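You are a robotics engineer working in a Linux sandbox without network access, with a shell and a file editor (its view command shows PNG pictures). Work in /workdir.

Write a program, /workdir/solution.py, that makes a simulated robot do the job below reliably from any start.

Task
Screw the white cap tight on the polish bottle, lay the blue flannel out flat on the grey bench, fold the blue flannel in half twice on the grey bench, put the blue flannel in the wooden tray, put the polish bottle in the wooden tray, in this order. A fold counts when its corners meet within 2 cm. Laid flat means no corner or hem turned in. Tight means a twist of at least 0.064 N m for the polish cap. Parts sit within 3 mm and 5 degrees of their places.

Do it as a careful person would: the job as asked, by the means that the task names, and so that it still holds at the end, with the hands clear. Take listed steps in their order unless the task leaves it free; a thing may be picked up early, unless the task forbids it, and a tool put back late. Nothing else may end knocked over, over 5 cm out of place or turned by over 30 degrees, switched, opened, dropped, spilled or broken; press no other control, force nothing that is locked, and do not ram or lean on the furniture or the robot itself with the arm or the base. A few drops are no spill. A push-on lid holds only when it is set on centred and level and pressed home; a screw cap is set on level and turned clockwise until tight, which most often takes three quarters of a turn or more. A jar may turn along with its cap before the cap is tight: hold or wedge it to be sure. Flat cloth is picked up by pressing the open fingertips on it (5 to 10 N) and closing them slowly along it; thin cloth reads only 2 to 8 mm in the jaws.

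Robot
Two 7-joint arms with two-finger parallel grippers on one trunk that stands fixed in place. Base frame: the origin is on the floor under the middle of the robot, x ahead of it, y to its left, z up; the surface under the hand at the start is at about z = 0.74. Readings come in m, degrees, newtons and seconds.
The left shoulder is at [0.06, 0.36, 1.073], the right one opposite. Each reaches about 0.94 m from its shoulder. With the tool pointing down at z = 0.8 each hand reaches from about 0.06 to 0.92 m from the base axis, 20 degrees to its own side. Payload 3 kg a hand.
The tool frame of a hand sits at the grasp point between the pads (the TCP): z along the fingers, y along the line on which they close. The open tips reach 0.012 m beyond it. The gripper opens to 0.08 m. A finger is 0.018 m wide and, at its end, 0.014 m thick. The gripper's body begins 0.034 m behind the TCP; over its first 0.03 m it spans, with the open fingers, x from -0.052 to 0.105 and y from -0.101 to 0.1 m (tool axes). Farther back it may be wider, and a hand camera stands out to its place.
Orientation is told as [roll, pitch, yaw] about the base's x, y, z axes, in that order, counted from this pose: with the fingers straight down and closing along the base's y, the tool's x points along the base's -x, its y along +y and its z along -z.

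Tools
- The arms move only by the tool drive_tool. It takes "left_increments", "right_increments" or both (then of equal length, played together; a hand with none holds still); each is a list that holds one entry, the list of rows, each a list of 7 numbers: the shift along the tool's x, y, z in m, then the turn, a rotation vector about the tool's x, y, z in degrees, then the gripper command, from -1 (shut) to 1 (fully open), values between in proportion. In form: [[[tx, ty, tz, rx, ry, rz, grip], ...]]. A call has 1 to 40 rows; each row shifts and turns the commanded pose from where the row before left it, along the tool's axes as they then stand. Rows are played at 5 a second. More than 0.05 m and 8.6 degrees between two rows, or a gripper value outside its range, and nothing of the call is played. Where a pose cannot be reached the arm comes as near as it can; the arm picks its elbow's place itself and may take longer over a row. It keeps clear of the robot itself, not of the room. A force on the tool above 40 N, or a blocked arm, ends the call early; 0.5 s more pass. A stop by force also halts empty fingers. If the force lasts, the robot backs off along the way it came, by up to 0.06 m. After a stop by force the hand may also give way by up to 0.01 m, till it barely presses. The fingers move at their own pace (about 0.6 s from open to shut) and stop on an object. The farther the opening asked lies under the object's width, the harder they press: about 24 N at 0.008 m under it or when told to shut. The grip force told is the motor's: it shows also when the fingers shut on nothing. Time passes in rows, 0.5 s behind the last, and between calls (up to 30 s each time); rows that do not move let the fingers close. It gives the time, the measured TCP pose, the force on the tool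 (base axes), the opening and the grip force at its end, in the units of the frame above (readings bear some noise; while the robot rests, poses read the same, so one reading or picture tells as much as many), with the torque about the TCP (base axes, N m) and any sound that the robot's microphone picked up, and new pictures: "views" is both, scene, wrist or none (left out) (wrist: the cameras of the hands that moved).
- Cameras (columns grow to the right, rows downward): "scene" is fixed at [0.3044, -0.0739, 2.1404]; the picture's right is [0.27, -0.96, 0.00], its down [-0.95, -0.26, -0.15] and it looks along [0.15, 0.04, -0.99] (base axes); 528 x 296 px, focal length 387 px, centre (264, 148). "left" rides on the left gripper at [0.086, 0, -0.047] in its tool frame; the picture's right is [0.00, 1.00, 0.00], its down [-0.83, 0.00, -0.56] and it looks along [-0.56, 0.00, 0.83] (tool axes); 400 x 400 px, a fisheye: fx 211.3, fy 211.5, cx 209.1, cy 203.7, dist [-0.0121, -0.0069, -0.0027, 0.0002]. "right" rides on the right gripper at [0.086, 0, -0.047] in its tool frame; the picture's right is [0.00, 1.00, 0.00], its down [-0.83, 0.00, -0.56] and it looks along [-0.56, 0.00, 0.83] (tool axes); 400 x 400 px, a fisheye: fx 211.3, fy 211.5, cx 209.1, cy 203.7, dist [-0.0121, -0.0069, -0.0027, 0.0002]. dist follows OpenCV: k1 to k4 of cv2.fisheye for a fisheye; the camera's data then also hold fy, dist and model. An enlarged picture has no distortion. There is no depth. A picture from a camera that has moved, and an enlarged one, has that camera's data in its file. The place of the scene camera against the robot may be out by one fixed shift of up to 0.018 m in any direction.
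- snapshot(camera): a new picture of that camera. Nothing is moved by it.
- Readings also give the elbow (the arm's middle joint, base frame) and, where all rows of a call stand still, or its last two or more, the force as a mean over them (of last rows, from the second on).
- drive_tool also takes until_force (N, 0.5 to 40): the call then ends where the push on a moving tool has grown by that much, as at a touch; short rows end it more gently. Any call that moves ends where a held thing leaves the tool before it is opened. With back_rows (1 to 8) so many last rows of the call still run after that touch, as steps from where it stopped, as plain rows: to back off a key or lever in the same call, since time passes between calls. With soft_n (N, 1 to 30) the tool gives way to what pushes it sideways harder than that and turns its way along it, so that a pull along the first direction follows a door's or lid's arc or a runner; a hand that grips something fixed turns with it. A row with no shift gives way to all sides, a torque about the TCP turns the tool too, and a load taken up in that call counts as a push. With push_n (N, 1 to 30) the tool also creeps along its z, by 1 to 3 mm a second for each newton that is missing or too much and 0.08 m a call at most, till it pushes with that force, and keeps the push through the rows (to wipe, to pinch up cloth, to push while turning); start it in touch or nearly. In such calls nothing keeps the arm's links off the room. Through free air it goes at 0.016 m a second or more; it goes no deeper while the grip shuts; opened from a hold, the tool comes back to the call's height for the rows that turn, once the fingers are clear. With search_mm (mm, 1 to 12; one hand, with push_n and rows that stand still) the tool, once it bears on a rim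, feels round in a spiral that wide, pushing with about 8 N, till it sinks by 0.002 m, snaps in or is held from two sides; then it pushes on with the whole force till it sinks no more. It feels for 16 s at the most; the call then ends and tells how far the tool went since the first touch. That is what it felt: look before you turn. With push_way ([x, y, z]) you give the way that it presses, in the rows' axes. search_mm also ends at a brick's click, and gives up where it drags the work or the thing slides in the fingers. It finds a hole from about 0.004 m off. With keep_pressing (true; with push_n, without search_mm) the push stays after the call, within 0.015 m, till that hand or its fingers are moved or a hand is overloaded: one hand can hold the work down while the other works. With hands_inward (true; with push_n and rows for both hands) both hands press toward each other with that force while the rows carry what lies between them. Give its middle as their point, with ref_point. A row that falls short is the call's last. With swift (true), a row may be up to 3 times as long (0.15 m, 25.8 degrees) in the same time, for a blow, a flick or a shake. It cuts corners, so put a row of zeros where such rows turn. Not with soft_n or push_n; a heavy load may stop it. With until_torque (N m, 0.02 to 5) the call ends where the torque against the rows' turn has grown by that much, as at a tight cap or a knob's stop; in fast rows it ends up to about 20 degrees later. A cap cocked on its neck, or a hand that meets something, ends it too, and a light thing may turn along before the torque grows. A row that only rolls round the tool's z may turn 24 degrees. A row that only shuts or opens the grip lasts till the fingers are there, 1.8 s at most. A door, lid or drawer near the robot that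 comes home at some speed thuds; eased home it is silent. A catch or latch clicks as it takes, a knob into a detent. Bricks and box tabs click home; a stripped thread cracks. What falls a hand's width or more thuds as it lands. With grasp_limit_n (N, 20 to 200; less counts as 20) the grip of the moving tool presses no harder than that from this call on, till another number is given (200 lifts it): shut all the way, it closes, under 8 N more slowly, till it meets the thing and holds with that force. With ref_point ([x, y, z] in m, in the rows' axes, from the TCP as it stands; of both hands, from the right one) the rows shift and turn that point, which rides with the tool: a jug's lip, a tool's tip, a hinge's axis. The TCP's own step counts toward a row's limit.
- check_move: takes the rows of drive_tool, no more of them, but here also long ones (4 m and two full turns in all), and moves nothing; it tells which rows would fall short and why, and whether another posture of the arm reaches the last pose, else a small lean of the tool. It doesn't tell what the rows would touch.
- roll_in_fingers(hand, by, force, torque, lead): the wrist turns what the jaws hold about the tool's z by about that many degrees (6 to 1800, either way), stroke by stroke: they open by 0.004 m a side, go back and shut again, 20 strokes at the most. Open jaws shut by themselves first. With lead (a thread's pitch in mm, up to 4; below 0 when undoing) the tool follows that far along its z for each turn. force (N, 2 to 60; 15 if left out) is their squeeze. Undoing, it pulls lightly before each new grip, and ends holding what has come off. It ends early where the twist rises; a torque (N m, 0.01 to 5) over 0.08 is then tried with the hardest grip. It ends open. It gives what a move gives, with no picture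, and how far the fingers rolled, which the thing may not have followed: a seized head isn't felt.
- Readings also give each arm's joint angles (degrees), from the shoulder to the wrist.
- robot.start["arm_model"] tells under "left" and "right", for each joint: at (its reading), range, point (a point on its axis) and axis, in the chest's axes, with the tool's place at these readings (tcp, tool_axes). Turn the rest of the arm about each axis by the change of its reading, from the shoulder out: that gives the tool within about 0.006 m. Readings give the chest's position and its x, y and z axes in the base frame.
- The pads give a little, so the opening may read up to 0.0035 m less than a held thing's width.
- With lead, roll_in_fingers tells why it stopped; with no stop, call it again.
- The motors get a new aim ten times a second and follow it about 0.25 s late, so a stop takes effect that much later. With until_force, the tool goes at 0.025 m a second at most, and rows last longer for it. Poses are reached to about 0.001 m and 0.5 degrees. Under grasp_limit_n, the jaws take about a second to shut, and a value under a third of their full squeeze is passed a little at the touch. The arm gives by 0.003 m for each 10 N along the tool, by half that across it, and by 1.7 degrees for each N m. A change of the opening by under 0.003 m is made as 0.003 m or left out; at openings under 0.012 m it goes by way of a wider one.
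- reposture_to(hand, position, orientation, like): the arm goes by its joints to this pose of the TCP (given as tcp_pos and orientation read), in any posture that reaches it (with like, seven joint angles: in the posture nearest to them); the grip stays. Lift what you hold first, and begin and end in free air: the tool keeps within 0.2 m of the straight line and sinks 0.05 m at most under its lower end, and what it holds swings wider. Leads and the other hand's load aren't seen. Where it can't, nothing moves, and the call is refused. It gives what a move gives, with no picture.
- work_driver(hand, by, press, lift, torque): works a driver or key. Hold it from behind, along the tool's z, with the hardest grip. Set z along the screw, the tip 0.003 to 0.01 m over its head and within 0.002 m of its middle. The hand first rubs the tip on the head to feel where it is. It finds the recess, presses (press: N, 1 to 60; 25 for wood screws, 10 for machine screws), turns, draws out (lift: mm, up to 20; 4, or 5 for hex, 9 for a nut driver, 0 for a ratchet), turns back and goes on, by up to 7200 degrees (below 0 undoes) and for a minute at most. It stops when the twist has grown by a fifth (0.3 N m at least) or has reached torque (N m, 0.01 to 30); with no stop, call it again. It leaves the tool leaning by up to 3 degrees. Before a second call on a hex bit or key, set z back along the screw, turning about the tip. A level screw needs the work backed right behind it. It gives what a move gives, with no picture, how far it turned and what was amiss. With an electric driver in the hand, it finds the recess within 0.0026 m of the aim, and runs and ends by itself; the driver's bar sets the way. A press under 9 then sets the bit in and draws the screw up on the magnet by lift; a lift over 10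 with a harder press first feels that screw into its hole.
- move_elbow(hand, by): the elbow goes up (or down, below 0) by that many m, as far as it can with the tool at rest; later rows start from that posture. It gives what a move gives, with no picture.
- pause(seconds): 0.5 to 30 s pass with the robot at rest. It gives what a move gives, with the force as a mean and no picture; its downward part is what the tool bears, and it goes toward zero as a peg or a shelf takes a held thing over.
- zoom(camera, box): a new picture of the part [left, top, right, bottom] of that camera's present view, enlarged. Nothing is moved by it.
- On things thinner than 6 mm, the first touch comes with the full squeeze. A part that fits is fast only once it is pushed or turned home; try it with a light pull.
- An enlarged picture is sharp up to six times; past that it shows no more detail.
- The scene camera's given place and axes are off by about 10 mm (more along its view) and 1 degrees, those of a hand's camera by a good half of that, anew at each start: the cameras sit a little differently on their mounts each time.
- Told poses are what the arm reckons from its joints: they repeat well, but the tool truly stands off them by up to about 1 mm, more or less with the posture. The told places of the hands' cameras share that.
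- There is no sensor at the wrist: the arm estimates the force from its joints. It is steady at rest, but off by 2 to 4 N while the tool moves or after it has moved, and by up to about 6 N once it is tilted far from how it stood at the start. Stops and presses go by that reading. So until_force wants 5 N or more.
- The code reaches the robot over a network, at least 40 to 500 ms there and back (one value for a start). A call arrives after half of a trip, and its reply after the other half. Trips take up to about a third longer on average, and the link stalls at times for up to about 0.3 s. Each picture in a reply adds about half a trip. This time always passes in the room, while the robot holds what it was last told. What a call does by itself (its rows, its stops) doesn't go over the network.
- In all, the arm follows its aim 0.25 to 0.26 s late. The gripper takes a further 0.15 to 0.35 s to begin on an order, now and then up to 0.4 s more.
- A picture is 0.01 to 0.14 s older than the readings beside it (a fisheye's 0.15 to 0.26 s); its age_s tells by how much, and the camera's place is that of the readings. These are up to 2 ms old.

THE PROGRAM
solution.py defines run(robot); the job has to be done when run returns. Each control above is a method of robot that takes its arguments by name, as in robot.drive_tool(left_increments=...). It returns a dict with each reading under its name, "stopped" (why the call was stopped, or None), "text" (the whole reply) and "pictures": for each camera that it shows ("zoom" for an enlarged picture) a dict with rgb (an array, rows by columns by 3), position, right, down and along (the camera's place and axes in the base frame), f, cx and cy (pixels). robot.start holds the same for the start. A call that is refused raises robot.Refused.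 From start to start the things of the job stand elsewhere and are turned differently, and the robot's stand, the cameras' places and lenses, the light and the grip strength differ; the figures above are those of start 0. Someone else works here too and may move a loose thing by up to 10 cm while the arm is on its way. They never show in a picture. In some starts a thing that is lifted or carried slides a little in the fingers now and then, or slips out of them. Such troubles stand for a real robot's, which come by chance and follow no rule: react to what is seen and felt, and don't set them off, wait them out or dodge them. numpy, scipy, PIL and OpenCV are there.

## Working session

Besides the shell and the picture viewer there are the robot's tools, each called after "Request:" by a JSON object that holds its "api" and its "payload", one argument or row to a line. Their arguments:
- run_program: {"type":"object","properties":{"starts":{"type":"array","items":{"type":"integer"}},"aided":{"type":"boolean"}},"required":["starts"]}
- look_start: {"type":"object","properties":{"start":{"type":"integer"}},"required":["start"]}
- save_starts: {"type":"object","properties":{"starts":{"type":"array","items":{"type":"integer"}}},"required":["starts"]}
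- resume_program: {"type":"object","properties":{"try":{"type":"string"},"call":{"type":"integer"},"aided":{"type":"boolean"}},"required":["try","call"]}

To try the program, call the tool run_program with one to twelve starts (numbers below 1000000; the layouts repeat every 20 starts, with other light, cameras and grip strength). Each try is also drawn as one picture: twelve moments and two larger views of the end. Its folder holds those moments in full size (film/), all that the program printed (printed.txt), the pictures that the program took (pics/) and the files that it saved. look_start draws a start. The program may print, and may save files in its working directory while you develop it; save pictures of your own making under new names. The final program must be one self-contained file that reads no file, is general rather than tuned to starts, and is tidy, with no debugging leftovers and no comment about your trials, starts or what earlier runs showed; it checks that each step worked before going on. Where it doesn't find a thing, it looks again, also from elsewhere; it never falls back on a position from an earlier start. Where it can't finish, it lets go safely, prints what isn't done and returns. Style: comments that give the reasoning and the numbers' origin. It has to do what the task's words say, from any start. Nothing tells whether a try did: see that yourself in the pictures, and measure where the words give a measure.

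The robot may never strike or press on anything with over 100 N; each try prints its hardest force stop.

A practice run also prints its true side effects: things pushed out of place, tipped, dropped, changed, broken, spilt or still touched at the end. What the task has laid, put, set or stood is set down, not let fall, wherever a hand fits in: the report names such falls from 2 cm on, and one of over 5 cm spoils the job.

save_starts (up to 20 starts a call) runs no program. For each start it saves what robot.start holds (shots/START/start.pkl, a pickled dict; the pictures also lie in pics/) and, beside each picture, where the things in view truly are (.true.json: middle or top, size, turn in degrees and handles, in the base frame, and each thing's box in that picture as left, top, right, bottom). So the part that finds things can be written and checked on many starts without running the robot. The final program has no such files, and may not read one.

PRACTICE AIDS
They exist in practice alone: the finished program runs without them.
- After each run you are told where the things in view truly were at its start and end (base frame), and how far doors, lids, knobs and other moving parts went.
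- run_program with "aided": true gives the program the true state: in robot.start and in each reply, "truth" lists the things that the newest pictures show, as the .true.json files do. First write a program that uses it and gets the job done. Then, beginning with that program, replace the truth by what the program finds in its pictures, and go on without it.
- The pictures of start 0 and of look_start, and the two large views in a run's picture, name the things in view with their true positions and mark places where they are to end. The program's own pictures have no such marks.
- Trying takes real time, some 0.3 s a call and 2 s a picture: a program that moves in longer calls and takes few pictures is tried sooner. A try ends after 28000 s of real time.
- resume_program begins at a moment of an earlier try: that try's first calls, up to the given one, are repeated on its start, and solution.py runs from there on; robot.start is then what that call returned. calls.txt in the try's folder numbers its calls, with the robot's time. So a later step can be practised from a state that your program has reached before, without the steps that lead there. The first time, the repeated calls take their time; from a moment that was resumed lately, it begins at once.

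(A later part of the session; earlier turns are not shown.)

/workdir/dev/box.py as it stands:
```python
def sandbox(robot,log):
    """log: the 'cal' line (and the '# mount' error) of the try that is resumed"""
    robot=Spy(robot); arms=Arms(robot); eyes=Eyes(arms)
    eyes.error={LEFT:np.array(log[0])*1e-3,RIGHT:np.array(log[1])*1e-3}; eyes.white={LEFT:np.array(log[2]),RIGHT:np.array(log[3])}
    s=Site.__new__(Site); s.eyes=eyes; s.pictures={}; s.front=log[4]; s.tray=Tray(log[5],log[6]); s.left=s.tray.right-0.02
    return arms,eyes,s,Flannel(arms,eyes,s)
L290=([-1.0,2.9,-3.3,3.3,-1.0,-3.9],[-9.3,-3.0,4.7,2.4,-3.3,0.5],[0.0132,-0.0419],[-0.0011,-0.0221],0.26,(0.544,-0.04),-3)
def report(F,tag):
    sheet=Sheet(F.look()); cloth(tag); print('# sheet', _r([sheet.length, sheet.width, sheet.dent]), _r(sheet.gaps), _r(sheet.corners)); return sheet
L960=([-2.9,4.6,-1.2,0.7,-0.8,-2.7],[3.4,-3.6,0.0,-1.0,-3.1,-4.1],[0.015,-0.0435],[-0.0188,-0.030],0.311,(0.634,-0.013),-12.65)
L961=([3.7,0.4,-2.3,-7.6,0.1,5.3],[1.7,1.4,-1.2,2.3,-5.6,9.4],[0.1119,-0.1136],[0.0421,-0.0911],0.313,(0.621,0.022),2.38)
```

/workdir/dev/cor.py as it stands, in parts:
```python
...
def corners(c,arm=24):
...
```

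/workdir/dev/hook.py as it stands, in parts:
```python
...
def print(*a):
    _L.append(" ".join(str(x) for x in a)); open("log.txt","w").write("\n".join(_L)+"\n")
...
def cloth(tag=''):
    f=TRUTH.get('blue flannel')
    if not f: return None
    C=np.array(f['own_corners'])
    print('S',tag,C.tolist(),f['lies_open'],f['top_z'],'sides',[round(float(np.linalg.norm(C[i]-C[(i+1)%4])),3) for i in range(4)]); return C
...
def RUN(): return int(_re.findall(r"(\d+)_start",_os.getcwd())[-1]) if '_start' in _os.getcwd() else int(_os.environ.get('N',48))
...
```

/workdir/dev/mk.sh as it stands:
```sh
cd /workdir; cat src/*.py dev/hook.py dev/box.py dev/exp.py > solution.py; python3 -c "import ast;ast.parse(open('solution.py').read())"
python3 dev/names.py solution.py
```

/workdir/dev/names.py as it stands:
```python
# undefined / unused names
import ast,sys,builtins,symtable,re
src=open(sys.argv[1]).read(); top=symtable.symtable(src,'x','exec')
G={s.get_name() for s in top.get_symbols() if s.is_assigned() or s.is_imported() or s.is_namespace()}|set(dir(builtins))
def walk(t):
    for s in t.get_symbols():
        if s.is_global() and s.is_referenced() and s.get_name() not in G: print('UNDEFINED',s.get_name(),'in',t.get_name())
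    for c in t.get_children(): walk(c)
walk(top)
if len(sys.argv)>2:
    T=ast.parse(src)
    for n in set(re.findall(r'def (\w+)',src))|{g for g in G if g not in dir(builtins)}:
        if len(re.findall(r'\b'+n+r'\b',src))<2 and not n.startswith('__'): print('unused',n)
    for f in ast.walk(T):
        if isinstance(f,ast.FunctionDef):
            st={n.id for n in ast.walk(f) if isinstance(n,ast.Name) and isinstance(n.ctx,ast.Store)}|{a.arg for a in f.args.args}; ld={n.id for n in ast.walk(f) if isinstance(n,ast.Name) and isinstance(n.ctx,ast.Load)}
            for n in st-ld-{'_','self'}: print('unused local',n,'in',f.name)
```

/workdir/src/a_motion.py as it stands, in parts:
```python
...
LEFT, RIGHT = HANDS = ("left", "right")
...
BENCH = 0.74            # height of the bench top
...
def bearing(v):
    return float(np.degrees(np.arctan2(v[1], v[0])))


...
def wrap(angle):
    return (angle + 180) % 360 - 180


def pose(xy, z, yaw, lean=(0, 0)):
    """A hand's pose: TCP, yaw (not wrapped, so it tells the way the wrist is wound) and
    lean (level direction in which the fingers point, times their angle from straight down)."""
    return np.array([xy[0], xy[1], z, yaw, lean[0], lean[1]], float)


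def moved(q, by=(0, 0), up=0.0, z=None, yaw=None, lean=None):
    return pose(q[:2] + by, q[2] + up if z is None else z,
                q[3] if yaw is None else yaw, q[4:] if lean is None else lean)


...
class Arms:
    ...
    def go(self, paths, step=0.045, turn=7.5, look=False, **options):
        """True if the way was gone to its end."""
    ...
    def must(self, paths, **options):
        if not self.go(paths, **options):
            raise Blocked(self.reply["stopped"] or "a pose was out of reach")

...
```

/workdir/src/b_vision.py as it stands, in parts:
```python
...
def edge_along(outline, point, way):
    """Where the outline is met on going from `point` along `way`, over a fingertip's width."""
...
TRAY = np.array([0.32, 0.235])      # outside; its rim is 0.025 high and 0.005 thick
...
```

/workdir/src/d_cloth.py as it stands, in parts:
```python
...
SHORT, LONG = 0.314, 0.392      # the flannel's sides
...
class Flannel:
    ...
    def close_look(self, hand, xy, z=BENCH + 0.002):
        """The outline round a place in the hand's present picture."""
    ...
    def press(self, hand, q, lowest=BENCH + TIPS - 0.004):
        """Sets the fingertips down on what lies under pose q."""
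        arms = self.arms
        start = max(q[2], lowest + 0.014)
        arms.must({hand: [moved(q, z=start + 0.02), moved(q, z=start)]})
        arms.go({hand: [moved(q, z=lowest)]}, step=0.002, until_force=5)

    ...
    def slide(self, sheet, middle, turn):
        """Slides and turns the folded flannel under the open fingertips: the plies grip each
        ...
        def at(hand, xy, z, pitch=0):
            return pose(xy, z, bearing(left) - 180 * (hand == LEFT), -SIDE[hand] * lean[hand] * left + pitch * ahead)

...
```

```bash
cd /workdir; python3 dev/st.py '076*' 'fold_once|turn_for|opened|fold_again' 'skew|lean|swept' | cut -c1-150
```

```text
== 076_start980
  # skew -0.0022190891721584932
 fold_once 0.51 top7 z2,5,1,1 0-3 (-1,4) 1-2 (1,2) w29.8
 turn_for_second_fold 0.5 top7 z2,5,1,1 0-3 (4,1) 1-2 (2,0) w80.0
  # lean {'right': 14, 'left': 0}
  # swept [0.35, -0.401] [0.34, -0.208] {'left': 0.0042, 'right': 0.0066}
  145 carry:1022 t385+2.5(17) l[0.409, -0.23, 0.834][0, 0, -88] w4.2 F[2 (row 8: the arm would meet the other arm; short by 0.011 m and 0.0 degrees)
 fold_again 0.33 top22 z2,14,14,1 (4,2) (-45,-43) (-61,-40) at (627,-192) MAX 78 w39.7
  198 stroke:765 t496+3.0(17) l[0.52, -0.237, 0.758][0, 0, -56] w8.8 F[0 (row 10: the arm would meet the robot's body; short by 0.0 m and 0.0 degrees)
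  199 pinch:776 t497+1.0(5) l[0.52, -0.237, 0.761][0, 0, -56] w7.4 F[1,  (row 1: the arm would meet the other arm; short by 0.021 m and 0.0 degrees)
  202 park:206 t499+1.7(4) l[0.52, -0.237, 0.761][0, 0, -56] w7.4 F[1, 1 (row 1: the arm would meet the other arm; short by 0.043 m and 0.0 degrees)
  203 let_go:831 t501+2.7(11) l[0.52, -0.237, 0.768][0, 0, -56] w39.7 F[ (row 4: the arm would meet the other arm; short by 0.03 m and 0.0 degrees)
  204 park:206 t502+1.0(4) l[0.52, -0.235, 0.782][0, 0, -56] w39.7 F[1,  (row 1: the arm would meet the other arm; short by 0.027 m and 0.0 degrees)
  FAILED a pose was out of reach
  205 run:1636 t504+1.5(2) l[0.52, -0.236, 0.783][0, 0, -56] w79.7 F[1,  (row 1: the arm would meet the other arm; short by 0.042 m and 0.0 degrees)
== 076_start981
  # skew -0.02663020729037768
 fold_once 0.52 top11 z2,4,1,1 0-3 (-8,8) 1-2 (1,5) w30.4
 turn_for_second_fold 0.52 top6 z2,4,1,1 0-3 (8,7) 1-2 (5,0) w80.1
  # lean {'right': 21, 'left': 0}
  # swept [0.348, -0.336] [0.344, -0.143] {'left': 0.0066, 'right': 0.0073}
 opened  0.27 top20 z3,17,16,1 (8,8) (0,2) (-8,2) at (631,-142) MAX 21 w79.4 w80.1
 fold_again 0.27 top16 z4,10,13,1 (8,7) (5,1) (-1,2) at (631,-141) MAX 13 w80.1
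== 076_start982
  # skew -0.0012506478602661115
 fold_once 0.52 top16 z16,5,1,1 0-3 (-1,6) 1-2 (0,5) w30.4
 turn_for_second_fold 0.51 top17 z17,5,1,1 0-3 (5,2) 1-2 (6,1) w80.1
  # lean {'right': 14, 'left': 0}
  170 fold_again:1120 t442+5.5(7) l[0.386, -0.101, 0.848][3, 0, -89] w43 (row 19: the arm would meet the other arm; short by 0.011 m and 0.0 degrees)
 fold_again 0.51 top17 z17,5,1,1 0-3 (5,2) 1-2 (6,1) w39.9
  # lean {'right': 14, 'left': 0}
  177 fold_again:1120 t462+5.2(8) l[0.386, -0.102, 0.845][3, 0, -89] w43 (row 19: the arm would meet the other arm; short by 0.007 m and 0.0 degrees)
 fold_again 0.51 top17 z17,5,1,1 0-3 (5,2) 1-2 (6,1) w39.9
  # lean {'right': 14, 'left': 0}
  184 fold_again:1120 t481+5.2(8) l[0.386, -0.103, 0.843][3, 0, -89] w43 (row 19: the arm would meet the other arm; short by 0.007 m and 0.0 degrees)
 fold_again 0.51 top17 z17,5,1,1 0-3 (5,2) 1-2 (6,1) w39.9
  # skew -0.011157820414844578
 fold_once 0.51 top13 z1,1,10,13 0-3 (-3,-7) 1-2 (-2,-3) w29.7
 turn_for_second_fold 0.52 top14 z1,1,10,14 0-3 (-8,1) 1-2 (-3,2) w80.1
  # lean {'right': 14, 'left': 0}
  253 fold_again:1120 t671+6.0(9) l[0.391, -0.1, 0.843][3, 0, -90] w43.7 (row 19: the arm would meet the other arm; short by 0.005 m and 0.0 degrees)
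 fold_again 0.52 top14 z1,1,10,14 0-3 (-8,1) 1-2 (-3,2) w39.9
  # lean {'right': 14, 'left': 0}
  260 fold_again:1120 t690+5.0(8) l[0.389, -0.099, 0.845][3, 0, -90] w43 (row 19: the arm would meet the other arm; short by 0.006 m and 0.0 degrees)
 fold_again 0.52 top14 z1,1,10,14 0-3 (-8,1) 1-2 (-3,2) w39.9
  # lean {'right': 14, 'left': 0}
  268 gather:1030 t716+3.0(5) l[0.392, -0.103, 0.828][3, 0, -90] w43.7 F (row 1: the arm would meet the other arm; short by 0.013 m and 0.0 degrees)
 fold_again 0.52 top14 z1,1,10,14 0-3 (-8,1) 1-2 (-3,2) w39.9
  289 stroke:765 t761+3.2(18) l[0.408, -0.106, 0.755][0, 0, -135] w2.4 F (row 9: joint 1, 2 at its end (1 is at the shoulder); short by 0.002 m and 0.
  # skew -0.0186015997692999
 fold_once 0.52 top11 z11,5,1,1 0-3 (-1,8) 1-2 (-3,7) w29.7
 turn_for_second_fold 0.51 top12 z12,4,1,1 0-3 (9,2) 1-2 (7,4) w80.1
  # lean {'right': 14, 'left': 0}
  337 fold_again:1120 t914+5.4(9) l[0.387, -0.098, 0.846][3, 0, -90] w44 (row 19: the arm would meet the other arm; short by 0.007 m and 0.0 degrees)
 fold_again 0.51 top12 z12,4,1,1 0-3 (9,2) 1-2 (7,4) w39.9
  # lean {'right': 14, 'left': 0}
  344 fold_again:1120 t932+4.9(9) l[0.389, -0.1, 0.845][3, 0, -90] w44.4 (row 19: the arm would meet the other arm; short by 0.005 m and 0.0 degrees)
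 fold_again 0.51 top12 z12,4,1,1 0-3 (9,2) 1-2 (7,4) w39.9
  # lean {'right': 14, 'left': 0}
  351 fold_again:1120 t952+5.6(10) l[0.388, -0.1, 0.845][3, 0, -90] w44. (row 19: the arm would meet the other arm; short by 0.005 m and 0.0 degrees)
 fold_again 0.51 top12 z12,4,1,1 0-3 (9,2) 1-2 (7,4) w39.9
  FAILED the flannel's folds do not come out even
== 076_start983
  # skew -0.010474826598195111
 fold_once 0.51 top6 z2,6,1,1 0-3 (-3,8) 1-2 (0,5) w29.9
 turn_for_second_fold 0.51 top6 z2,6,1,1 0-3 (7,4) 1-2 (5,1) w79.9
  # lean {'right': 14, 'left': 0}
  145 fold_again:1120 t377+5.2(6) l[0.432, -0.076, 0.854][3, 0, -89] w44 (row 18: the arm would meet the other arm; short by 0.019 m and 0.0 degrees)
 fold_again 0.51 top6 z2,6,1,1 0-3 (7,4) 1-2 (5,1) w40.0
  # lean {'right': 14, 'left': 0}
  153 gather:1030 t401+3.2(3) l[0.435, -0.088, 0.83][3, 0, -89] w44.5 F[ (row 1: the arm would meet the other arm; short by 0.014 m and 0.0 degrees)
 fold_again 0.51 top6 z2,6,1,1 0-3 (7,4) 1-2 (5,1) w40.0
  # lean {'right': 21, 'left': 0}
  # swept [0.426, -0.263] [0.418, -0.069] {'left': 0.005, 'right': 0.007}
 opened  0.26 top21 z3,20,20,1 (7,4) (-3,-1) (-10,0) at (712,-60) MAX 24 w79.7 w79.6
 fold_again 0.27 top16 z3,12,13,1 (8,1) (3,-3) (-4,1) at (769,-81) MAX 15 w79.6
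== 076_start984
  # skew -0.01218926821278455
 fold_once 0.52 top6 z2,5,1,1 0-3 (-1,5) 1-2 (0,6) w30.0
 turn_for_second_fold 0.51 top6 z2,5,1,1 0-3 (6,2) 1-2 (6,2) w79.9
  # lean {'right': 14, 'left': 0}
  # swept [0.365, -0.394] [0.331, -0.202] {'left': 0.005, 'right': 0.0066}
 opened  0.26 top22 z4,19,22,1 (5,2) (-5,-6) (-14,-8) at (621,-147) MAX 28 w79.5 w79.9
 fold_again 0.26 top16 z3,13,12,1 (5,2) (1,-6) (-3,-5) at (620,-147) MAX 13 w79.9
== 076_start985
  # skew -0.026946264293824275
 fold_once 0.52 top8 z5,3,1,1 0-3 (-2,12) 1-2 (3,9) w30.0
 turn_for_second_fold 0.51 top7 z4,3,1,1 0-3 (11,2) 1-2 (9,-2) w80.1
  # lean {'right': 21, 'left': 0}
  # swept [0.35, -0.209] [0.337, -0.013] {'left': 0.0117, 'right': 0.0069}
 opened  0.26 top30 z8,28,6,1 (11,3) (-2,-13) (-109,-30) at (631,1) MAX 124 w79.5 w79.8
 fold_again 0.26 top23 z6,23,18,1 (11,2) (1,-15) (-7,-1) at (629,5) MAX 26 w79.8
  188 draw_in:1239 t532+3.2(18) r[0.587, 0.066, 0.812][0, 0, 0] w1.8 F[- (row 11: joint 1, 2 at its end (1 is at the shoulder); short by 0.011 m and 0
  195 slide:1077 t556+5.4(6) r[0.464, -0.2, 0.899][0, 0, 106] w79.8 F[0, (row 15: the arm would meet the other arm; short by 0.025 m and 5.0 degrees)
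  196 let_go:820 t558+2.4(3) r[0.463, -0.201, 0.899][0, 0, 106] w39.9 F[ (row 1: the arm would meet the other arm; short by 0.045 m and 0.0 degrees)
  197 park:206 t559+1.2(1) r[0.463, -0.203, 0.9][0, 0, 106] w39.9 F[-1,  (row 1: the arm would meet the other arm; short by 0.035 m and 0.0 degrees)
  FAILED a pose was out of reach
  199 run:1636 t562+1.7(2) r[0.463, -0.203, 0.9][0, 0, 106] w79.8 F[0, 0 (row 1: the arm would meet the other arm; short by 0.025 m and 0.0 degrees)
== 076_start986
  317 hang_and_lay:880 t747+1.9(12) r[0.625, -0.278, 0.799][-22, 15, -11 (row 5: joint 2, 7 at its end (1 is at the shoulder); short by 0.002 m and 3.
  FAILED the flannel is not laid flat
== 076_start987
  # skew -0.013107713435594255
 fold_once 0.53 top8 z6,3,1,1 0-3 (-2,10) 1-2 (3,7) w30.0
 turn_for_second_fold 0.51 top8 z7,3,1,1 0-3 (9,2) 1-2 (8,-3) w80.0
  # lean {'right': 21, 'left': 0}
  # swept [0.348, -0.36] [0.34, -0.165] {'left': 0.0037, 'right': 0.007}
 opened  0.27 top45 z9,45,43,1 (6,4) (-17,-19) (-28,-17) at (635,-158) MAX 53 w79.8 w79.8
 fold_again 0.28 top15 z5,6,15,1 (7,4) (5,-8) (0,-3) at (639,-158) MAX 14 w79.8
  203 draw_in:1239 t509+4.4(28) r[0.692, -0.002, 0.811][0, 0, 11] w2.0 F (row 19: joint 1, 2 at its end (1 is at the shoulder); short by 0.005 m and 0
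  223 draw_in:1239 t568+5.7(32) r[0.672, 0.015, 0.808][0, 0, 10] w2.0 F[ (row 24: joint 1, 2 at its end (1 is at the shoulder); short by 0.009 m and 0
  243 draw_in:1239 t623+4.8(28) r[0.67, 0.016, 0.809][0, 0, 11] w4.0 F[0 (row 21: joint 1, 2 at its end (1 is at the shoulder); short by 0.012 m and 0
  FAILED the flannel does not lie in the tray
== 076_start988
  # skew -0.011068837245689704
 fold_once 0.5 top10 z6,5,1,1 0-3 (-2,4) 1-2 (-1,5) w30.4
 turn_for_second_fold 0.51 top10 z6,5,1,1 0-3 (4,2) 1-2 (5,3) w80.0
  # lean {'right': 21, 'left': 0}
  # swept [0.363, -0.114] [0.328, 0.077] {'left': 0.0116, 'right': 0.007}
 opened  0.27 top20 z4,13,20,1 (4,2) (1,-3) (-11,-5) at (624,128) MAX 23 w79.6 w80.0
 fold_again 0.27 top16 z3,10,12,1 (4,2) (3,-3) (-4,-4) at (624,128) MAX 13 w80.0
== 076_start989
  # skew -0.022088471937578697
 fold_once 0.5 top6 z2,4,1,1 0-3 (-1,8) 1-2 (0,6) w30.0
 turn_for_second_fold 0.5 top5 z2,4,1,1 0-3 (8,2) 1-2 (6,1) w79.6
  # lean {'right': 18, 'left': 0}
  153 gather:1030 t380+2.8(3) l[0.391, -0.158, 0.83][3, 0, -89] w44.1 F[ (row 1: the arm would meet the other arm; short by 0.014 m and 0.0 degrees)
 fold_again 0.5 top5 z2,4,1,1 0-3 (8,2) 1-2 (6,1) w39.8
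  # lean {'right': 21, 'left': 0}
  # swept [0.383, -0.335] [0.373, -0.138] {'left': 0.0066, 'right': 0.007}
 opened  0.26 top31 z3,29,22,1 (5,4) (-50,-2) (-61,-3) at (666,-127) MAX 69 w80.0 w80.0
 fold_again 0.26 top20 z3,16,20,1 (6,2) (-1,2) (-5,2) at (710,-138) MAX 20 w80.0
== 076_start990
  # skew -0.023247248119360853
 fold_once 0.51 top8 z8,5,1,1 0-3 (-2,10) 1-2 (-1,4) w30.0
 turn_for_second_fold 0.51 top7 z7,5,1,1 0-3 (11,3) 1-2 (3,2) w79.9
  # lean {'right': 14, 'left': 0}
  # swept [0.352, -0.408] [0.338, -0.215] {'left': 0.0116, 'right': 0.0062}
 opened  0.26 top29 z12,29,23,1 (7,5) (-36,-10) (-60,-9) at (632,-196) MAX 69 w79.9 w79.9
 fold_again 0.27 top22 z7,9,15,1 (8,2) (3,-10) (-4,6) at (711,-232) MAX 18 w79.9
== 076_start991
  187 pinch:773 t420+1.5(1) r[0.78, -0.128, 0.829][1, 0, -141] w33.8 F[0 (row 2: joint 3, 7 at its end (1 is at the shoulder); short by 0.01 m and 3.0
  FAILED the flannel is not laid flat
```

```bash
cd /workdir; cat > dev/exp.py <<'E'
def by_side(F,sheet,span,tilt,push,follow,out=0.005):
    arms,site=F.arms,F.site; tray=site.tray; left=sheet.left
    edge=edge_along(sheet.outline,sheet.middle,left); held=span-out
    along=SHORT/4+0.025-TRAY[0]/2
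    end=pose(tray.at(along,LONG/4-held),0.772,bearing(tray.along)); hand=RIGHT
    above=pose(edge-(span/2-out)*left,0.82,bearing(sheet.ahead),-tilt*left)
    arms.must({hand:[(moved(arms.pose[hand],z=max(arms.pose[hand][2],0.93)),span),moved(above,z=0.93),above]},turn=8.4,look=True)
    seen=edge_along(F.close_look(hand,edge,BENCH+0.005),sheet.middle,left)
    F.press(hand,moved(above,seen-edge,z=0.77))
    here,count=arms.pose[hand],round(span/0.004)
    shut=[(moved(here,-left*follow*min(span*k/count,span-0.007)/2),span*max(0,1-(k+1)/count)) for k in range(count+1)]
    arms.go({hand:[None]*2+shut+[None]*2},push_n=push)
    arms.must({hand:[moved(arms.pose[hand],up=0.02,lean=(0,0))]},look=True); cloth('scoop')
    way=(end-arms.pose[hand])[:2]
    arms.must({hand:[moved(end,-share*way,z=z) for share,z in ((0.92,0.812),(0.3,0.812),(0.13,0.805),(0,end[2]))]},step=0.012,look=True); cloth('down')
    q=moved(end,0.02*tray.across)
    arms.must({hand:[(None,0.024)]*3+[q,moved(q,z=0.83)]},step=0.01,look=True); cloth('open')
    q=pose(tray.at(along,LONG/4-0.02),0.775,end[3])
    arms.must({hand:[(moved(q,-0.04*tray.across,z=0.82),0.0),None,None,moved(q,-0.04*tray.across,z=0.772),moved(q,z=0.77)]},step=0.015)
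    arms.go({hand:[moved(q,z=0.752)]},step=0.002,until_force=5)
    arms.must({hand:[moved(q,z=0.84)]},look=True); cloth('dabbed')
    F.middle=tray.at(along,0)
def dab(F,hand,xy,yaw,floor=BENCH):
    arms=F.arms; q=pose(xy,floor+0.04,yaw)
    arms.must({hand:[(moved(arms.pose[hand],z=max(arms.pose[hand][2],0.84)),0.0),moved(q,z=0.84),q]})
    arms.go({hand:[moved(q,z=floor+0.008)]},step=0.003,until_force=5)
    arms.must({hand:[moved(q,z=0.84)]},look=True); cloth('dab')
def run(robot):
    arms,eyes,site,F=sandbox(robot,L290); n=RUN()
    try:
        F.middle,F.radius=np.array([0.49,-0.27]),0.15
        sheet=report(F,'fold2'); tray=site.tray
        v={77:(0.044,5,8,0),78:(0.036,6,8,1)}.get(n,(0.044,5,8,0)); print('# variant',v)
        if n==77: dab(F,RIGHT,sheet.corners[2]-0.015*sheet.ahead+0.015*sheet.left,0)
        F.slide(sheet,tray.at(SHORT/4+0.025-TRAY[0]/2,-TRAY[1]/2-0.05-LONG/4),wrap(bearing(tray.across)-bearing(-sheet.ahead)))
        sheet=report(F,'slid')
        by_side(F,sheet,*v)
        report(F,'tray')
    except Failed as e: print('FAILED',e)
E
sh dev/mk.sh
```

```text
(no output)
```

Request:
{"api": "resume_program", "payload": {
  "try": "055_start290",
  "call": 113,
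  "aided": true
}}

```text
start 290: the program ran to its end; ended at 336 s after 25 calls; force stops 0; side effects: none; picture: runs/077_start290/film.png
truly, at the start (base frame, m): polish bottle middle [0.317, 0.033, 0.792], turned -2.0 degrees; polish cap middle [0.322, -0.068, 0.748], turned -65.0 degrees; blue flannel middle [0.526, -0.468, 0.763], its own corners [[0.434, -0.427, 0.75], [0.52, -0.465, 0.741], [0.678, -0.508, 0.741], [0.493, -0.341, 0.741]], 29% lying open; grey bench top [0.695, 0.068, 0.74], turned -90.0 degrees; care tray top [0.544, -0.04, 0.745], turned -93.0 degrees; white power plug middle [0.413, 0.131, 0.745], turned -168.0 degrees; black power plug middle [0.463, 0.138, 0.745], turned -170.0 degrees; orange patch plug middle [0.363, 0.172, 0.746], turned -160.0 degrees; wooden tray middle [0.544, -0.04, 0.752], turned -93.0 degrees; white power lead middle [0.413, 0.24, 0.742]; blue patch plug middle [0.313, 0.255, 0.746], turned -162.0 degrees; orange patch lead middle [0.363, 0.275, 0.743]; black power lead middle [0.463, 0.29, 0.742]
truly, at the end (base frame, m): polish bottle middle [0.317, 0.033, 0.792], turned -2.0 degrees; polish cap middle [0.322, -0.068, 0.748], turned -65.0 degrees; blue flannel middle [0.484, -0.052, 0.75], its own corners [[0.405, -0.135, 0.753], [0.399, -0.132, 0.761], [0.403, -0.133, 0.762], [0.429, -0.146, 0.775]], 27% lying open; grey bench top [0.695, 0.068, 0.74], turned -90.0 degrees; care tray top [0.544, -0.04, 0.745], turned -93.0 degrees; blue patch plug middle [0.313, 0.615, 0.746], turned -162.0 degrees; orange patch lead middle [0.363, 0.595, 0.743]; black power lead middle [0.413, 0.58, 0.742]; white power lead middle [0.463, 0.63, 0.742]; orange patch plug middle [0.363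, 0.492, 0.746], turned -160.0 degrees; white power plug middle [0.463, 0.521, 0.745], turned -168.0 degrees; blue patch lead middle [0.313, 0.435, 0.743]; black power plug middle [0.413, 0.428, 0.745], turned -170.0 degrees; black power plug middle [0.463, 0.442, 0.745], turned -170.0 degrees; orange patch plug middle [0.363, 0.378, 0.746], turned -160.0 degrees; wooden tray middle [0.544, -0.04, 0.752], turned -93.0 degrees
```

```bash
cd /workdir; python3 dev/st.py '077*' '.' 'variant|sheet'; cut -c1-160 runs/077*/log.txt | grep -v '^S'
```

```text
== 077_start290
 fold2   0.26 top21 z3,11,11,1 (4,-5) (1,-12) (1,-6) at (586,-346) MAX 15 w79.5
  # sheet [0.199, 0.161, 0.001] [0.001, 0.004, 0.001, 0.003] [[0.395, -0.193], [0.392, -0.353], [0.588, -0.356], [0.597, -0.195]]
  # variant (0.044, 5, 8, 0)
 dab     0.26 top21 z3,11,11,1 (4,-5) (1,-12) (1,-7) at (586,-346) MAX 15 w0.0
 slid    0.26 top21 z3,11,11,1 (-4,-3) (-12,0) (-6,0) at (398,-394) MAX 15 w80.0
  # sheet [0.161, 0.199, 0.001] [0.003, 0.001, 0.003, 0.001] [[0.398, -0.198], [0.387, -0.394], [0.549, -0.407], [0.557, -0.207]]
 scoop   0.24 top38 z3,11,12,1 (-4,-2) (-12,2) (-6,1) at (398,-379) MAX 15 w7.2
 down    0.24 top40 z13,21,22,37 (-24,10) (-30,13) (-26,12) at (428,-146) MAX 36 w7.2
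 open    0.26 top36 z13,21,22,36 (-23,10) (-29,13) (-25,12) at (427,-146) MAX 35 w24.4
 dabbed  0.27 top35 z13,21,22,35 (-24,11) (-30,14) (-26,13) at (429,-146) MAX 35 w0.0
 tray    0.27 top35 z13,21,22,35 (-24,11) (-30,14) (-26,13) at (429,-146) MAX 35 w0.0
  # sheet [0.161, 0.209, 0.003] [0.004, 0.014, 0.005, 0.003] [[0.414, 0.061], [0.397, -0.149], [0.57, -0.154], [0.562, 0.053]]
1 park:206 t271+2.5(3) l[0.358, 0.62, 0.999][0, 0, -81] w79.5 F[0, 0, 1]  
2 survey:675 t272+1.6(3) r[0.492, -0.244, 1.116][0, 0, 87] w79.5 F[1, 0, -1]  
# sheet [0.199, 0.161, 0.001] [0.001, 0.004, 0.001, 0.003] [[0.395, -0.193], [0.392, -0.353], [0.588, -0.356], [0.597, -0.195]]
# variant (0.044, 5, 8, 0)
4 dab:1713 t278+5.2(6) r[0.573, -0.343, 0.78][0, 0, 0] w0.0 F[0, 0, 0]  
5 dab:1714 t280+2.7(10) r[0.574, -0.341, 0.758][0, 0, 0] w0.0 F[0, 0, 1] stopped in row 10 (right hand): the force on the tool changed by as much as was asked; 
6 dab:1715 t282+1.7(6) r[0.572, -0.341, 0.839][0, 0, 0] w0.0 F[1, 0, -2]  
7 slide:1077 t285+3.2(4) r[0.494, -0.274, 0.88][0, 0, 89] w80.0 F[1, 0, -1]  
8 press:757 t287+1.5(3) r[0.492, -0.274, 0.77][0, 0, 89] w80.0 F[0, 0, 0]  
9 press:758 t289+2.5(9) r[0.493, -0.274, 0.756][0, 0, 89] w80.0 F[0, 0, 0] stopped in row 9 (right hand): the force on the tool changed by as much as was asked;
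10 slide:1084 t295+6.1(35) r[0.474, -0.303, 0.756][0, 0, -3] w80.0 F[3, -2, 4]  
11 slide:1085 t298+2.1(6) r[0.474, -0.302, 0.879][0, 0, -3] w80.0 F[-1, 1, -1]  
12 survey:675 t300+2.7(5) r[0.5, -0.304, 1.115][0, 0, -3] w80.0 F[1, 0, -2]  
# sheet [0.161, 0.199, 0.001] [0.003, 0.001, 0.003, 0.001] [[0.398, -0.198], [0.387, -0.394], [0.549, -0.407], [0.557, -0.207]]
14 by_side:1695 t305+5.0(6) r[0.478, -0.22, 0.82][-5, 0, -4] w44.1 F[1, 0, -1]  
15 press:757 t306+1.2(1) r[0.477, -0.221, 0.769][-5, 0, -4] w44.1 F[0, 0, 0]  
16 press:758 t309+2.6(6) r[0.48, -0.221, 0.755][-5, 0, -4] w44.1 F[1, 0, 1] stopped in row 10 (right hand): the force on the tool changed by as much as was aske
17 by_side:1700 t313+4.1(24) r[0.48, -0.221, 0.755][-5, 0, -4] w7.5 F[0, 0, 9]  
18 by_side:1701 t315+1.5(10) r[0.479, -0.221, 0.772][0, 0, -4] w7.2 F[1, 0, -3]  
19 by_side:1703 t321+6.4(44) r[0.493, 0.022, 0.772][0, 0, -3] w7.2 F[0, -1, 0]  
20 by_side:1705 t325+4.1(17) r[0.491, 0.042, 0.83][0, 0, -3] w24.4 F[0, 0, -1]  
21 by_side:1707 t328+3.2(7) r[0.491, 0.04, 0.77][0, 0, -3] w0.0 F[0, 0, -2]  
22 by_side:1708 t330+2.2(12) r[0.492, 0.042, 0.761][0, 0, -3] w0.0 F[0, 0, 1] stopped in row 8 (right hand): the force on the tool changed by as much as was ask
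23 by_side:1709 t332+1.7(7) r[0.491, 0.04, 0.839][0, 0, -3] w0.0 F[1, 0, -1]  
24 survey:675 t335+3.0(4) r[0.515, -0.037, 1.116][0, 0, -3] w0.0 F[0, 0, -1]  
# sheet [0.161, 0.209, 0.003] [0.004, 0.014, 0.005, 0.003] [[0.414, 0.061], [0.397, -0.149], [0.57, -0.154], [0.562, 0.053]]
```

```bash
cd /workdir/runs/077_start290; ls; python3 - <<'E'
import cv2,numpy as np
a=[cv2.resize(cv2.imread(f),(600,600)) for f in ['c025_zoom.jpg','c013_zoom.jpg','c018_right.jpg','c019_right.jpg','c020_right.jpg','c023_right.jpg']]
cv2.imwrite('/workdir/dev/m.png',np.vstack([np.hstack(a[:3]),np.hstack(a[3:])]))
E
```

```text
c002_right.jpg
c003_zoom.jpg
c006_right.jpg
c012_right.jpg
c013_zoom.jpg
c014_right.jpg
c018_right.jpg
c019_right.jpg
c020_right.jpg
c023_right.jpg
c024_right.jpg
c025_zoom.jpg
calls.txt
film
film.png
keep.pkl
log.txt
pics
printed.txt
solution.py
```

View /workdir/dev/m.png

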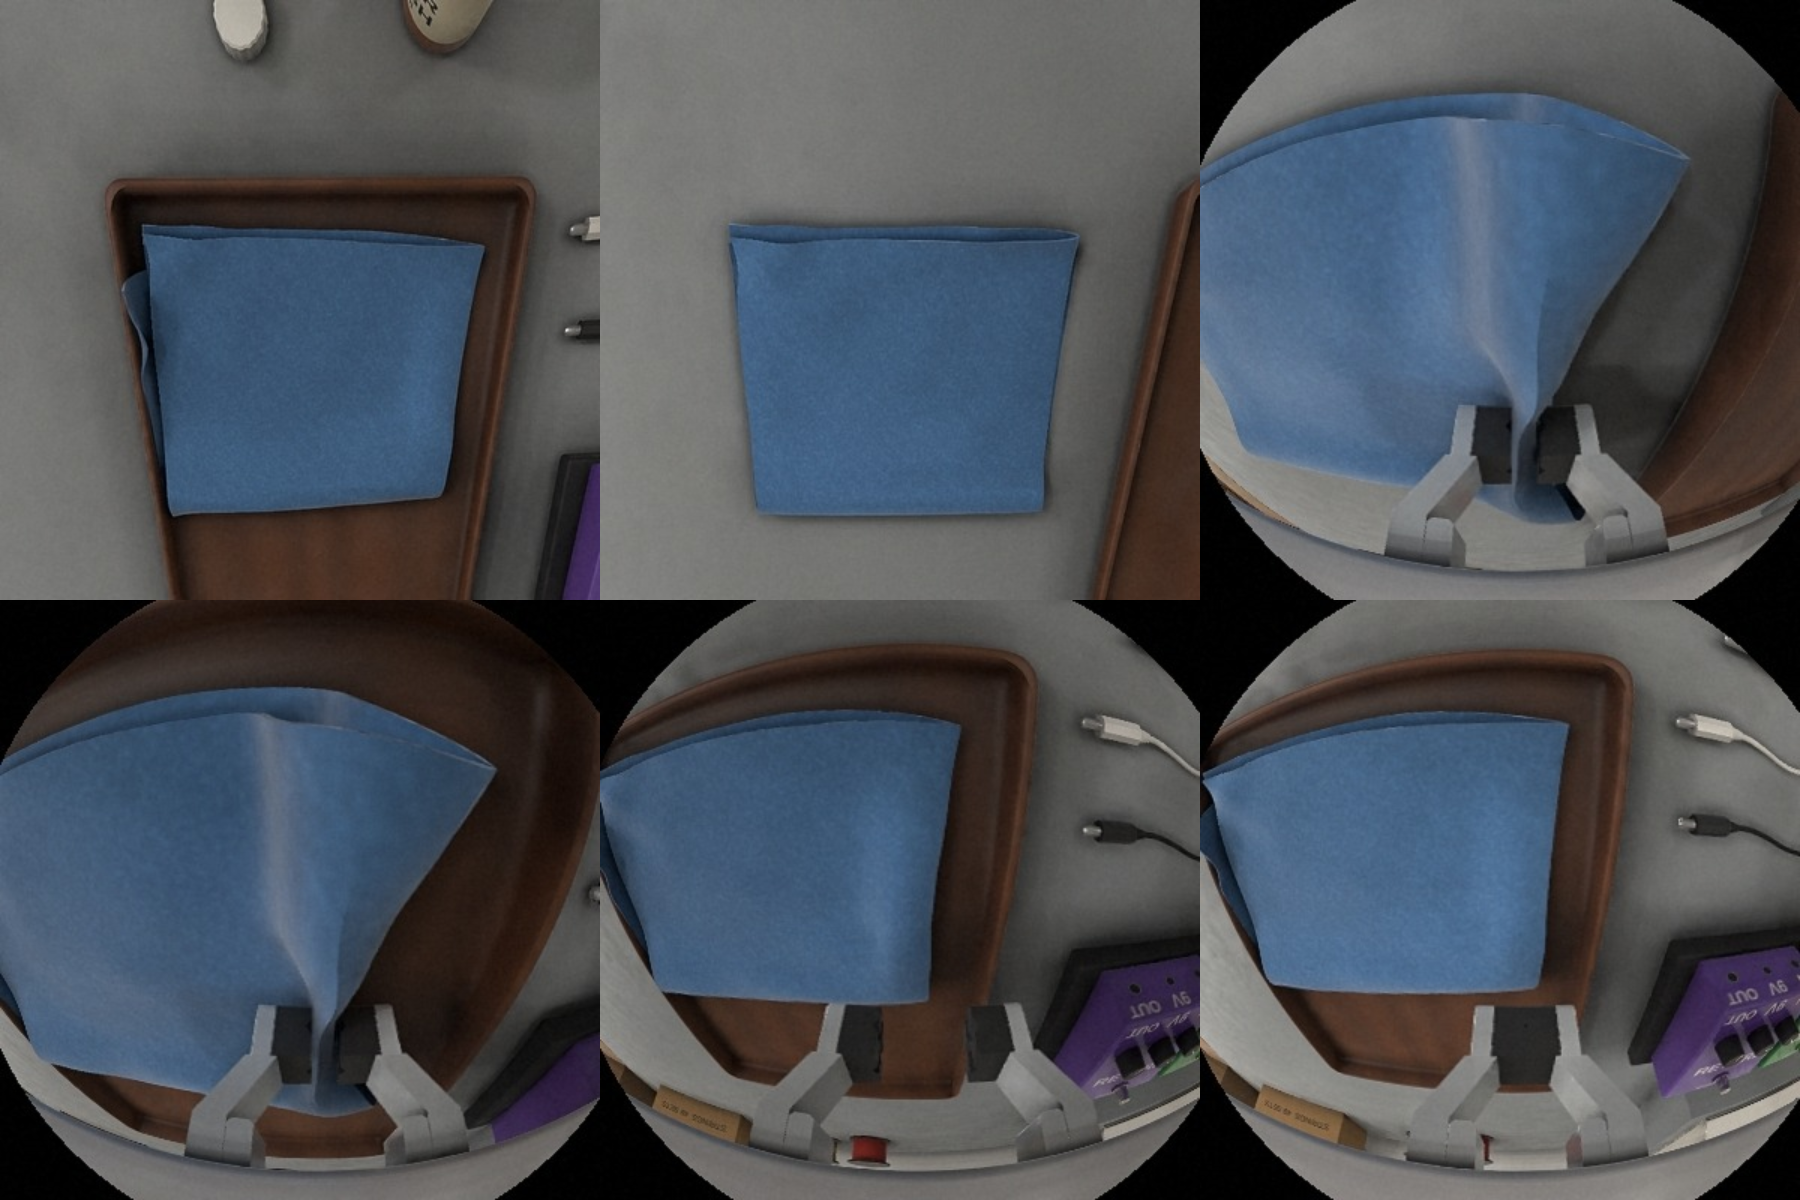

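```bash
cd /workdir; cat > dev/exp.py <<'E'
def by_side(F,sheet,span,tilt,push,high,far,out=0.005):
    arms,site=F.arms,F.site; tray=site.tray; left=sheet.left
    edge=edge_along(sheet.outline,sheet.middle,left); held=span-out
    along=SHORT/4+0.025-TRAY[0]/2
    end=pose(tray.at(along,far),0.776,bearing(tray.along)); hand=RIGHT
    above=pose(edge-(span/2-out)*left,0.82,bearing(sheet.ahead),-tilt*left)
    arms.must({hand:[(moved(arms.pose[hand],z=max(arms.pose[hand][2],0.93)),span),moved(above,z=0.93),above]},turn=8.4,look=True)
    seen=edge_along(F.close_look(hand,edge,BENCH+0.005),sheet.middle,left)
    F.press(hand,moved(above,seen-edge,z=0.77))
    here,count=arms.pose[hand],round(span/0.005)
    arms.go({hand:[None]+[(None,w) for w in np.linspace(span,0,count+1)]+[None]*2},push_n=push)
    arms.must({hand:[moved(arms.pose[hand],up=0.02,lean=(0,0))]},look=True); cloth('scoop')
    here=arms.pose[hand]
    arms.must({hand:[moved(here,0.02*left,z=high),moved(end,-0.08*tray.across,z=high)]},step=0.012,look=True); cloth('d80')
    for b,z in ((0.05,high),(0.02,high),(0.008,high-0.015)):
        arms.must({hand:[moved(end,-b*tray.across,z=z)]},step=0.012,look=True); cloth('d%d'%(1000*b))
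    arms.must({hand:[end]},step=0.012,look=True); cloth('down')
    arms.must({hand:[(None,0.02)]*3+[moved(end,z=0.83)]},step=0.015,look=True); cloth('open')
    F.middle=tray.at(along,0)
def run(robot):
    arms,eyes,site,F=sandbox(robot,L290); n=RUN()
    try:
        F.middle,F.radius=np.array([0.49,-0.27]),0.15
        sheet=report(F,'fold2'); tray=site.tray
        v={78:(0.044,5,8,0.82,0.08),79:(0.036,6,8,0.85,0.085)}.get(n,(0.044,5,8,0.82,0.08)); print('# variant',v)
        F.slide(sheet,tray.at(SHORT/4+0.025-TRAY[0]/2,-TRAY[1]/2-0.05-LONG/4),wrap(bearing(tray.across)-bearing(-sheet.ahead)))
        sheet=report(F,'slid')
        by_side(F,sheet,*v)
        report(F,'tray')
    except Failed as e: print('FAILED',e)
E
sh dev/mk.sh
```

```text
(no output)
```

Request:
{"api": "resume_program", "payload": {
  "try": "055_start290",
  "call": 113,
  "aided": true
}}

```text
start 290: the program ran to its end; ended at 327 s after 23 calls; force stops 0; side effects: none; picture: runs/078_start290/film.png
truly, at the start (base frame, m): polish bottle middle [0.317, 0.033, 0.792], turned -2.0 degrees; polish cap middle [0.322, -0.068, 0.748], turned -65.0 degrees; blue flannel middle [0.526, -0.468, 0.763], its own corners [[0.434, -0.427, 0.75], [0.52, -0.465, 0.741], [0.678, -0.508, 0.741], [0.493, -0.341, 0.741]], 29% lying open; grey bench top [0.695, 0.068, 0.74], turned -90.0 degrees; care tray top [0.544, -0.04, 0.745], turned -93.0 degrees; white power plug middle [0.413, 0.131, 0.745], turned -168.0 degrees; black power plug middle [0.463, 0.138, 0.745], turned -170.0 degrees; orange patch plug middle [0.363, 0.172, 0.746], turned -160.0 degrees; wooden tray middle [0.544, -0.04, 0.752], turned -93.0 degrees; white power lead middle [0.413, 0.24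, 0.742]; blue patch plug middle [0.313, 0.255, 0.746], turned -162.0 degrees; orange patch lead middle [0.363, 0.275, 0.743]; black power lead middle [0.463, 0.29, 0.742]
truly, at the end (base frame, m): polish bottle middle [0.317, 0.033, 0.792], turned -2.0 degrees; polish cap middle [0.322, -0.068, 0.748], turned -65.0 degrees; blue flannel middle [0.484, -0.024, 0.75], its own corners [[0.405, -0.113, 0.749], [0.399, -0.11, 0.758], [0.404, -0.111, 0.758], [0.41, -0.114, 0.746]], 26% lying open; grey bench top [0.695, 0.068, 0.74], turned -90.0 degrees; care tray top [0.544, -0.04, 0.745], turned -93.0 degrees; blue patch plug middle [0.313, 0.615, 0.746], turned -162.0 degrees; orange patch lead middle [0.363, 0.595, 0.743]; black power lead middle [0.413, 0.58, 0.742]; white power lead middle [0.463, 0.63, 0.742]; orange patch plug middle [0.363, 0.492, 0.746], turned -160.0 degrees; white power plug middle [0.463, 0.521, 0.745], turned -168.0 degrees; blue patch lead middle [0.313, 0.435, 0.743]; black power plug middle [0.413, 0.428, 0.745], turned -170.0 degrees; black power plug middle [0.463, 0.442, 0.745], turned -170.0 degrees; orange patch plug middle [0.363, 0.378, 0.746], turned -160.0 degrees; wooden tray middle [0.544, -0.04, 0.752], turned -93.0 degrees
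```

Request:
{"api": "resume_program", "payload": {
  "try": "055_start290",
  "call": 113,
  "aided": true
}}

```text
start 290: the program ran to its end; ended at 308 s after 15 calls; force stops 0; side effects: care flannel is still touched; picture: runs/079_start290/film.png
truly, at the start (base frame, m): polish bottle middle [0.317, 0.033, 0.792], turned -2.0 degrees; polish cap middle [0.322, -0.068, 0.748], turned -65.0 degrees; blue flannel middle [0.526, -0.468, 0.763], its own corners [[0.434, -0.427, 0.75], [0.52, -0.465, 0.741], [0.678, -0.508, 0.741], [0.493, -0.341, 0.741]], 29% lying open; grey bench top [0.695, 0.068, 0.74], turned -90.0 degrees; care tray top [0.544, -0.04, 0.745], turned -93.0 degrees; white power plug middle [0.413, 0.131, 0.745], turned -168.0 degrees; black power plug middle [0.463, 0.138, 0.745], turned -170.0 degrees; orange patch plug middle [0.363, 0.172, 0.746], turned -160.0 degrees; wooden tray middle [0.544, -0.04, 0.752], turned -93.0 degrees; white power lead middle [0.413, 0.24, 0.742]; blue patch plug middle [0.313, 0.255, 0.746], turned -162.0 degrees; orange patch lead middle [0.363, 0.275, 0.743]; black power lead middle [0.463, 0.29, 0.742]
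truly, at the end (base frame, m): polish bottle middle [0.317, 0.033, 0.792], turned -2.0 degrees; blue flannel middle [0.471, -0.304, 0.744], its own corners [[0.395, -0.397, 0.743], [0.387, -0.392, 0.75], [0.393, -0.392, 0.752], [0.4, -0.393, 0.741]], 26% lying open; grey bench top [0.695, 0.068, 0.74], turned -90.0 degrees; care tray top [0.544, -0.04, 0.745], turned -93.0 degrees; wooden tray middle [0.544, -0.04, 0.752], turned -93.0 degrees; blue patch plug middle [0.313, 0.615, 0.746], turned -162.0 degrees; orange patch lead middle [0.363, 0.595, 0.743]; black power lead middle [0.413, 0.58, 0.742]; white power lead middle [0.463, 0.63, 0.742]; orange patch plug middle [0.363, 0.492, 0.746], turned -160.0 degrees; white power plug middle [0.463, 0.521, 0.745], turned -168.0 degrees; blue patch lead middle [0.313, 0.435, 0.743]; black power plug middle [0.413, 0.428, 0.745], turned -170.0 degrees; black power plug middle [0.463, 0.442, 0.745], turned -170.0 degrees; white power plug middle [0.413, 0.131, 0.745], turned -168.0 degrees; black power plug middle [0.463, 0.138, 0.745], turned -170.0 degrees
```

```bash
cd /workdir; python3 dev/st.py '07[89]*' '.' 'variant|sheet'
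```

```text
== 079_start290
 fold2   0.26 top21 z3,11,11,1 (4,-5) (1,-12) (1,-6) at (586,-346) MAX 15 w79.5
  # sheet [0.199, 0.161, 0.001] [0.002, 0.003, 0.001, 0.003] [[0.396, -0.193], [0.392, -0.352], [0.588, -0.357], [0.597, -0.195]]
  # variant (0.036, 6, 8, 0.85, 0.085)
 slid    0.26 top21 z3,11,11,1 (-4,-3) (-12,1) (-6,1) at (399,-394) MAX 15 w79.5
  # sheet [0.161, 0.198, 0.001] [0.003, 0.001, 0.003, 0.001] [[0.398, -0.198], [0.388, -0.394], [0.55, -0.406], [0.557, -0.206]]
  FAILED stopped in row 4 (right hand): the held thing left the tool; the commanded pose is now the measured one
== 078_start290
 fold2   0.26 top21 z3,11,11,1 (4,-5) (1,-12) (1,-6) at (586,-346) MAX 15 w79.5
  # sheet [0.199, 0.161, 0.001] [0.002, 0.003, 0.001, 0.003] [[0.396, -0.193], [0.392, -0.352], [0.588, -0.357], [0.597, -0.195]]
  # variant (0.044, 5, 8, 0.82, 0.08)
 slid    0.26 top21 z3,10,11,1 (-4,-4) (-12,0) (-6,0) at (400,-395) MAX 15 w79.5
  # sheet [0.161, 0.198, 0.001] [0.003, 0.001, 0.003, 0.001] [[0.398, -0.199], [0.389, -0.395], [0.551, -0.406], [0.557, -0.206]]
 scoop   0.23 top40 z3,11,12,1 (-5,-3) (-13,1) (-7,1) at (402,-381) MAX 16 w7.8
 d80     0.21 top88 z9,18,19,3 (-5,-5) (-13,-5) (-7,-6) at (409,-172) MAX 20 w7.8
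 d50     0.2 top88 z9,18,18,6 (-6,2) (-11,5) (-6,3) at (410,-144) MAX 17 w7.8
 d20     0.2 top87 z9,18,18,6 (-6,2) (-11,5) (-6,3) at (410,-116) MAX 17 w7.8
 d8      0.22 top71 z9,18,18,6 (-6,2) (-11,5) (-6,3) at (410,-114) MAX 17 w7.8
 down    0.23 top44 z9,18,18,6 (-5,1) (-11,4) (-6,3) at (410,-114) MAX 16 w7.8
 open    0.26 top26 z9,18,18,6 (-5,1) (-11,4) (-6,3) at (410,-114) MAX 16 w19.7
 tray    0.26 top26 z9,18,18,6 (-5,1) (-11,4) (-6,3) at (410,-114) MAX 16 w19.7
  # sheet [0.164, 0.197, 0.001] [0.004, 0.002, 0.004, 0.002] [[0.413, 0.079], [0.399, -0.111], [0.564, -0.126], [0.575, 0.076]]
```

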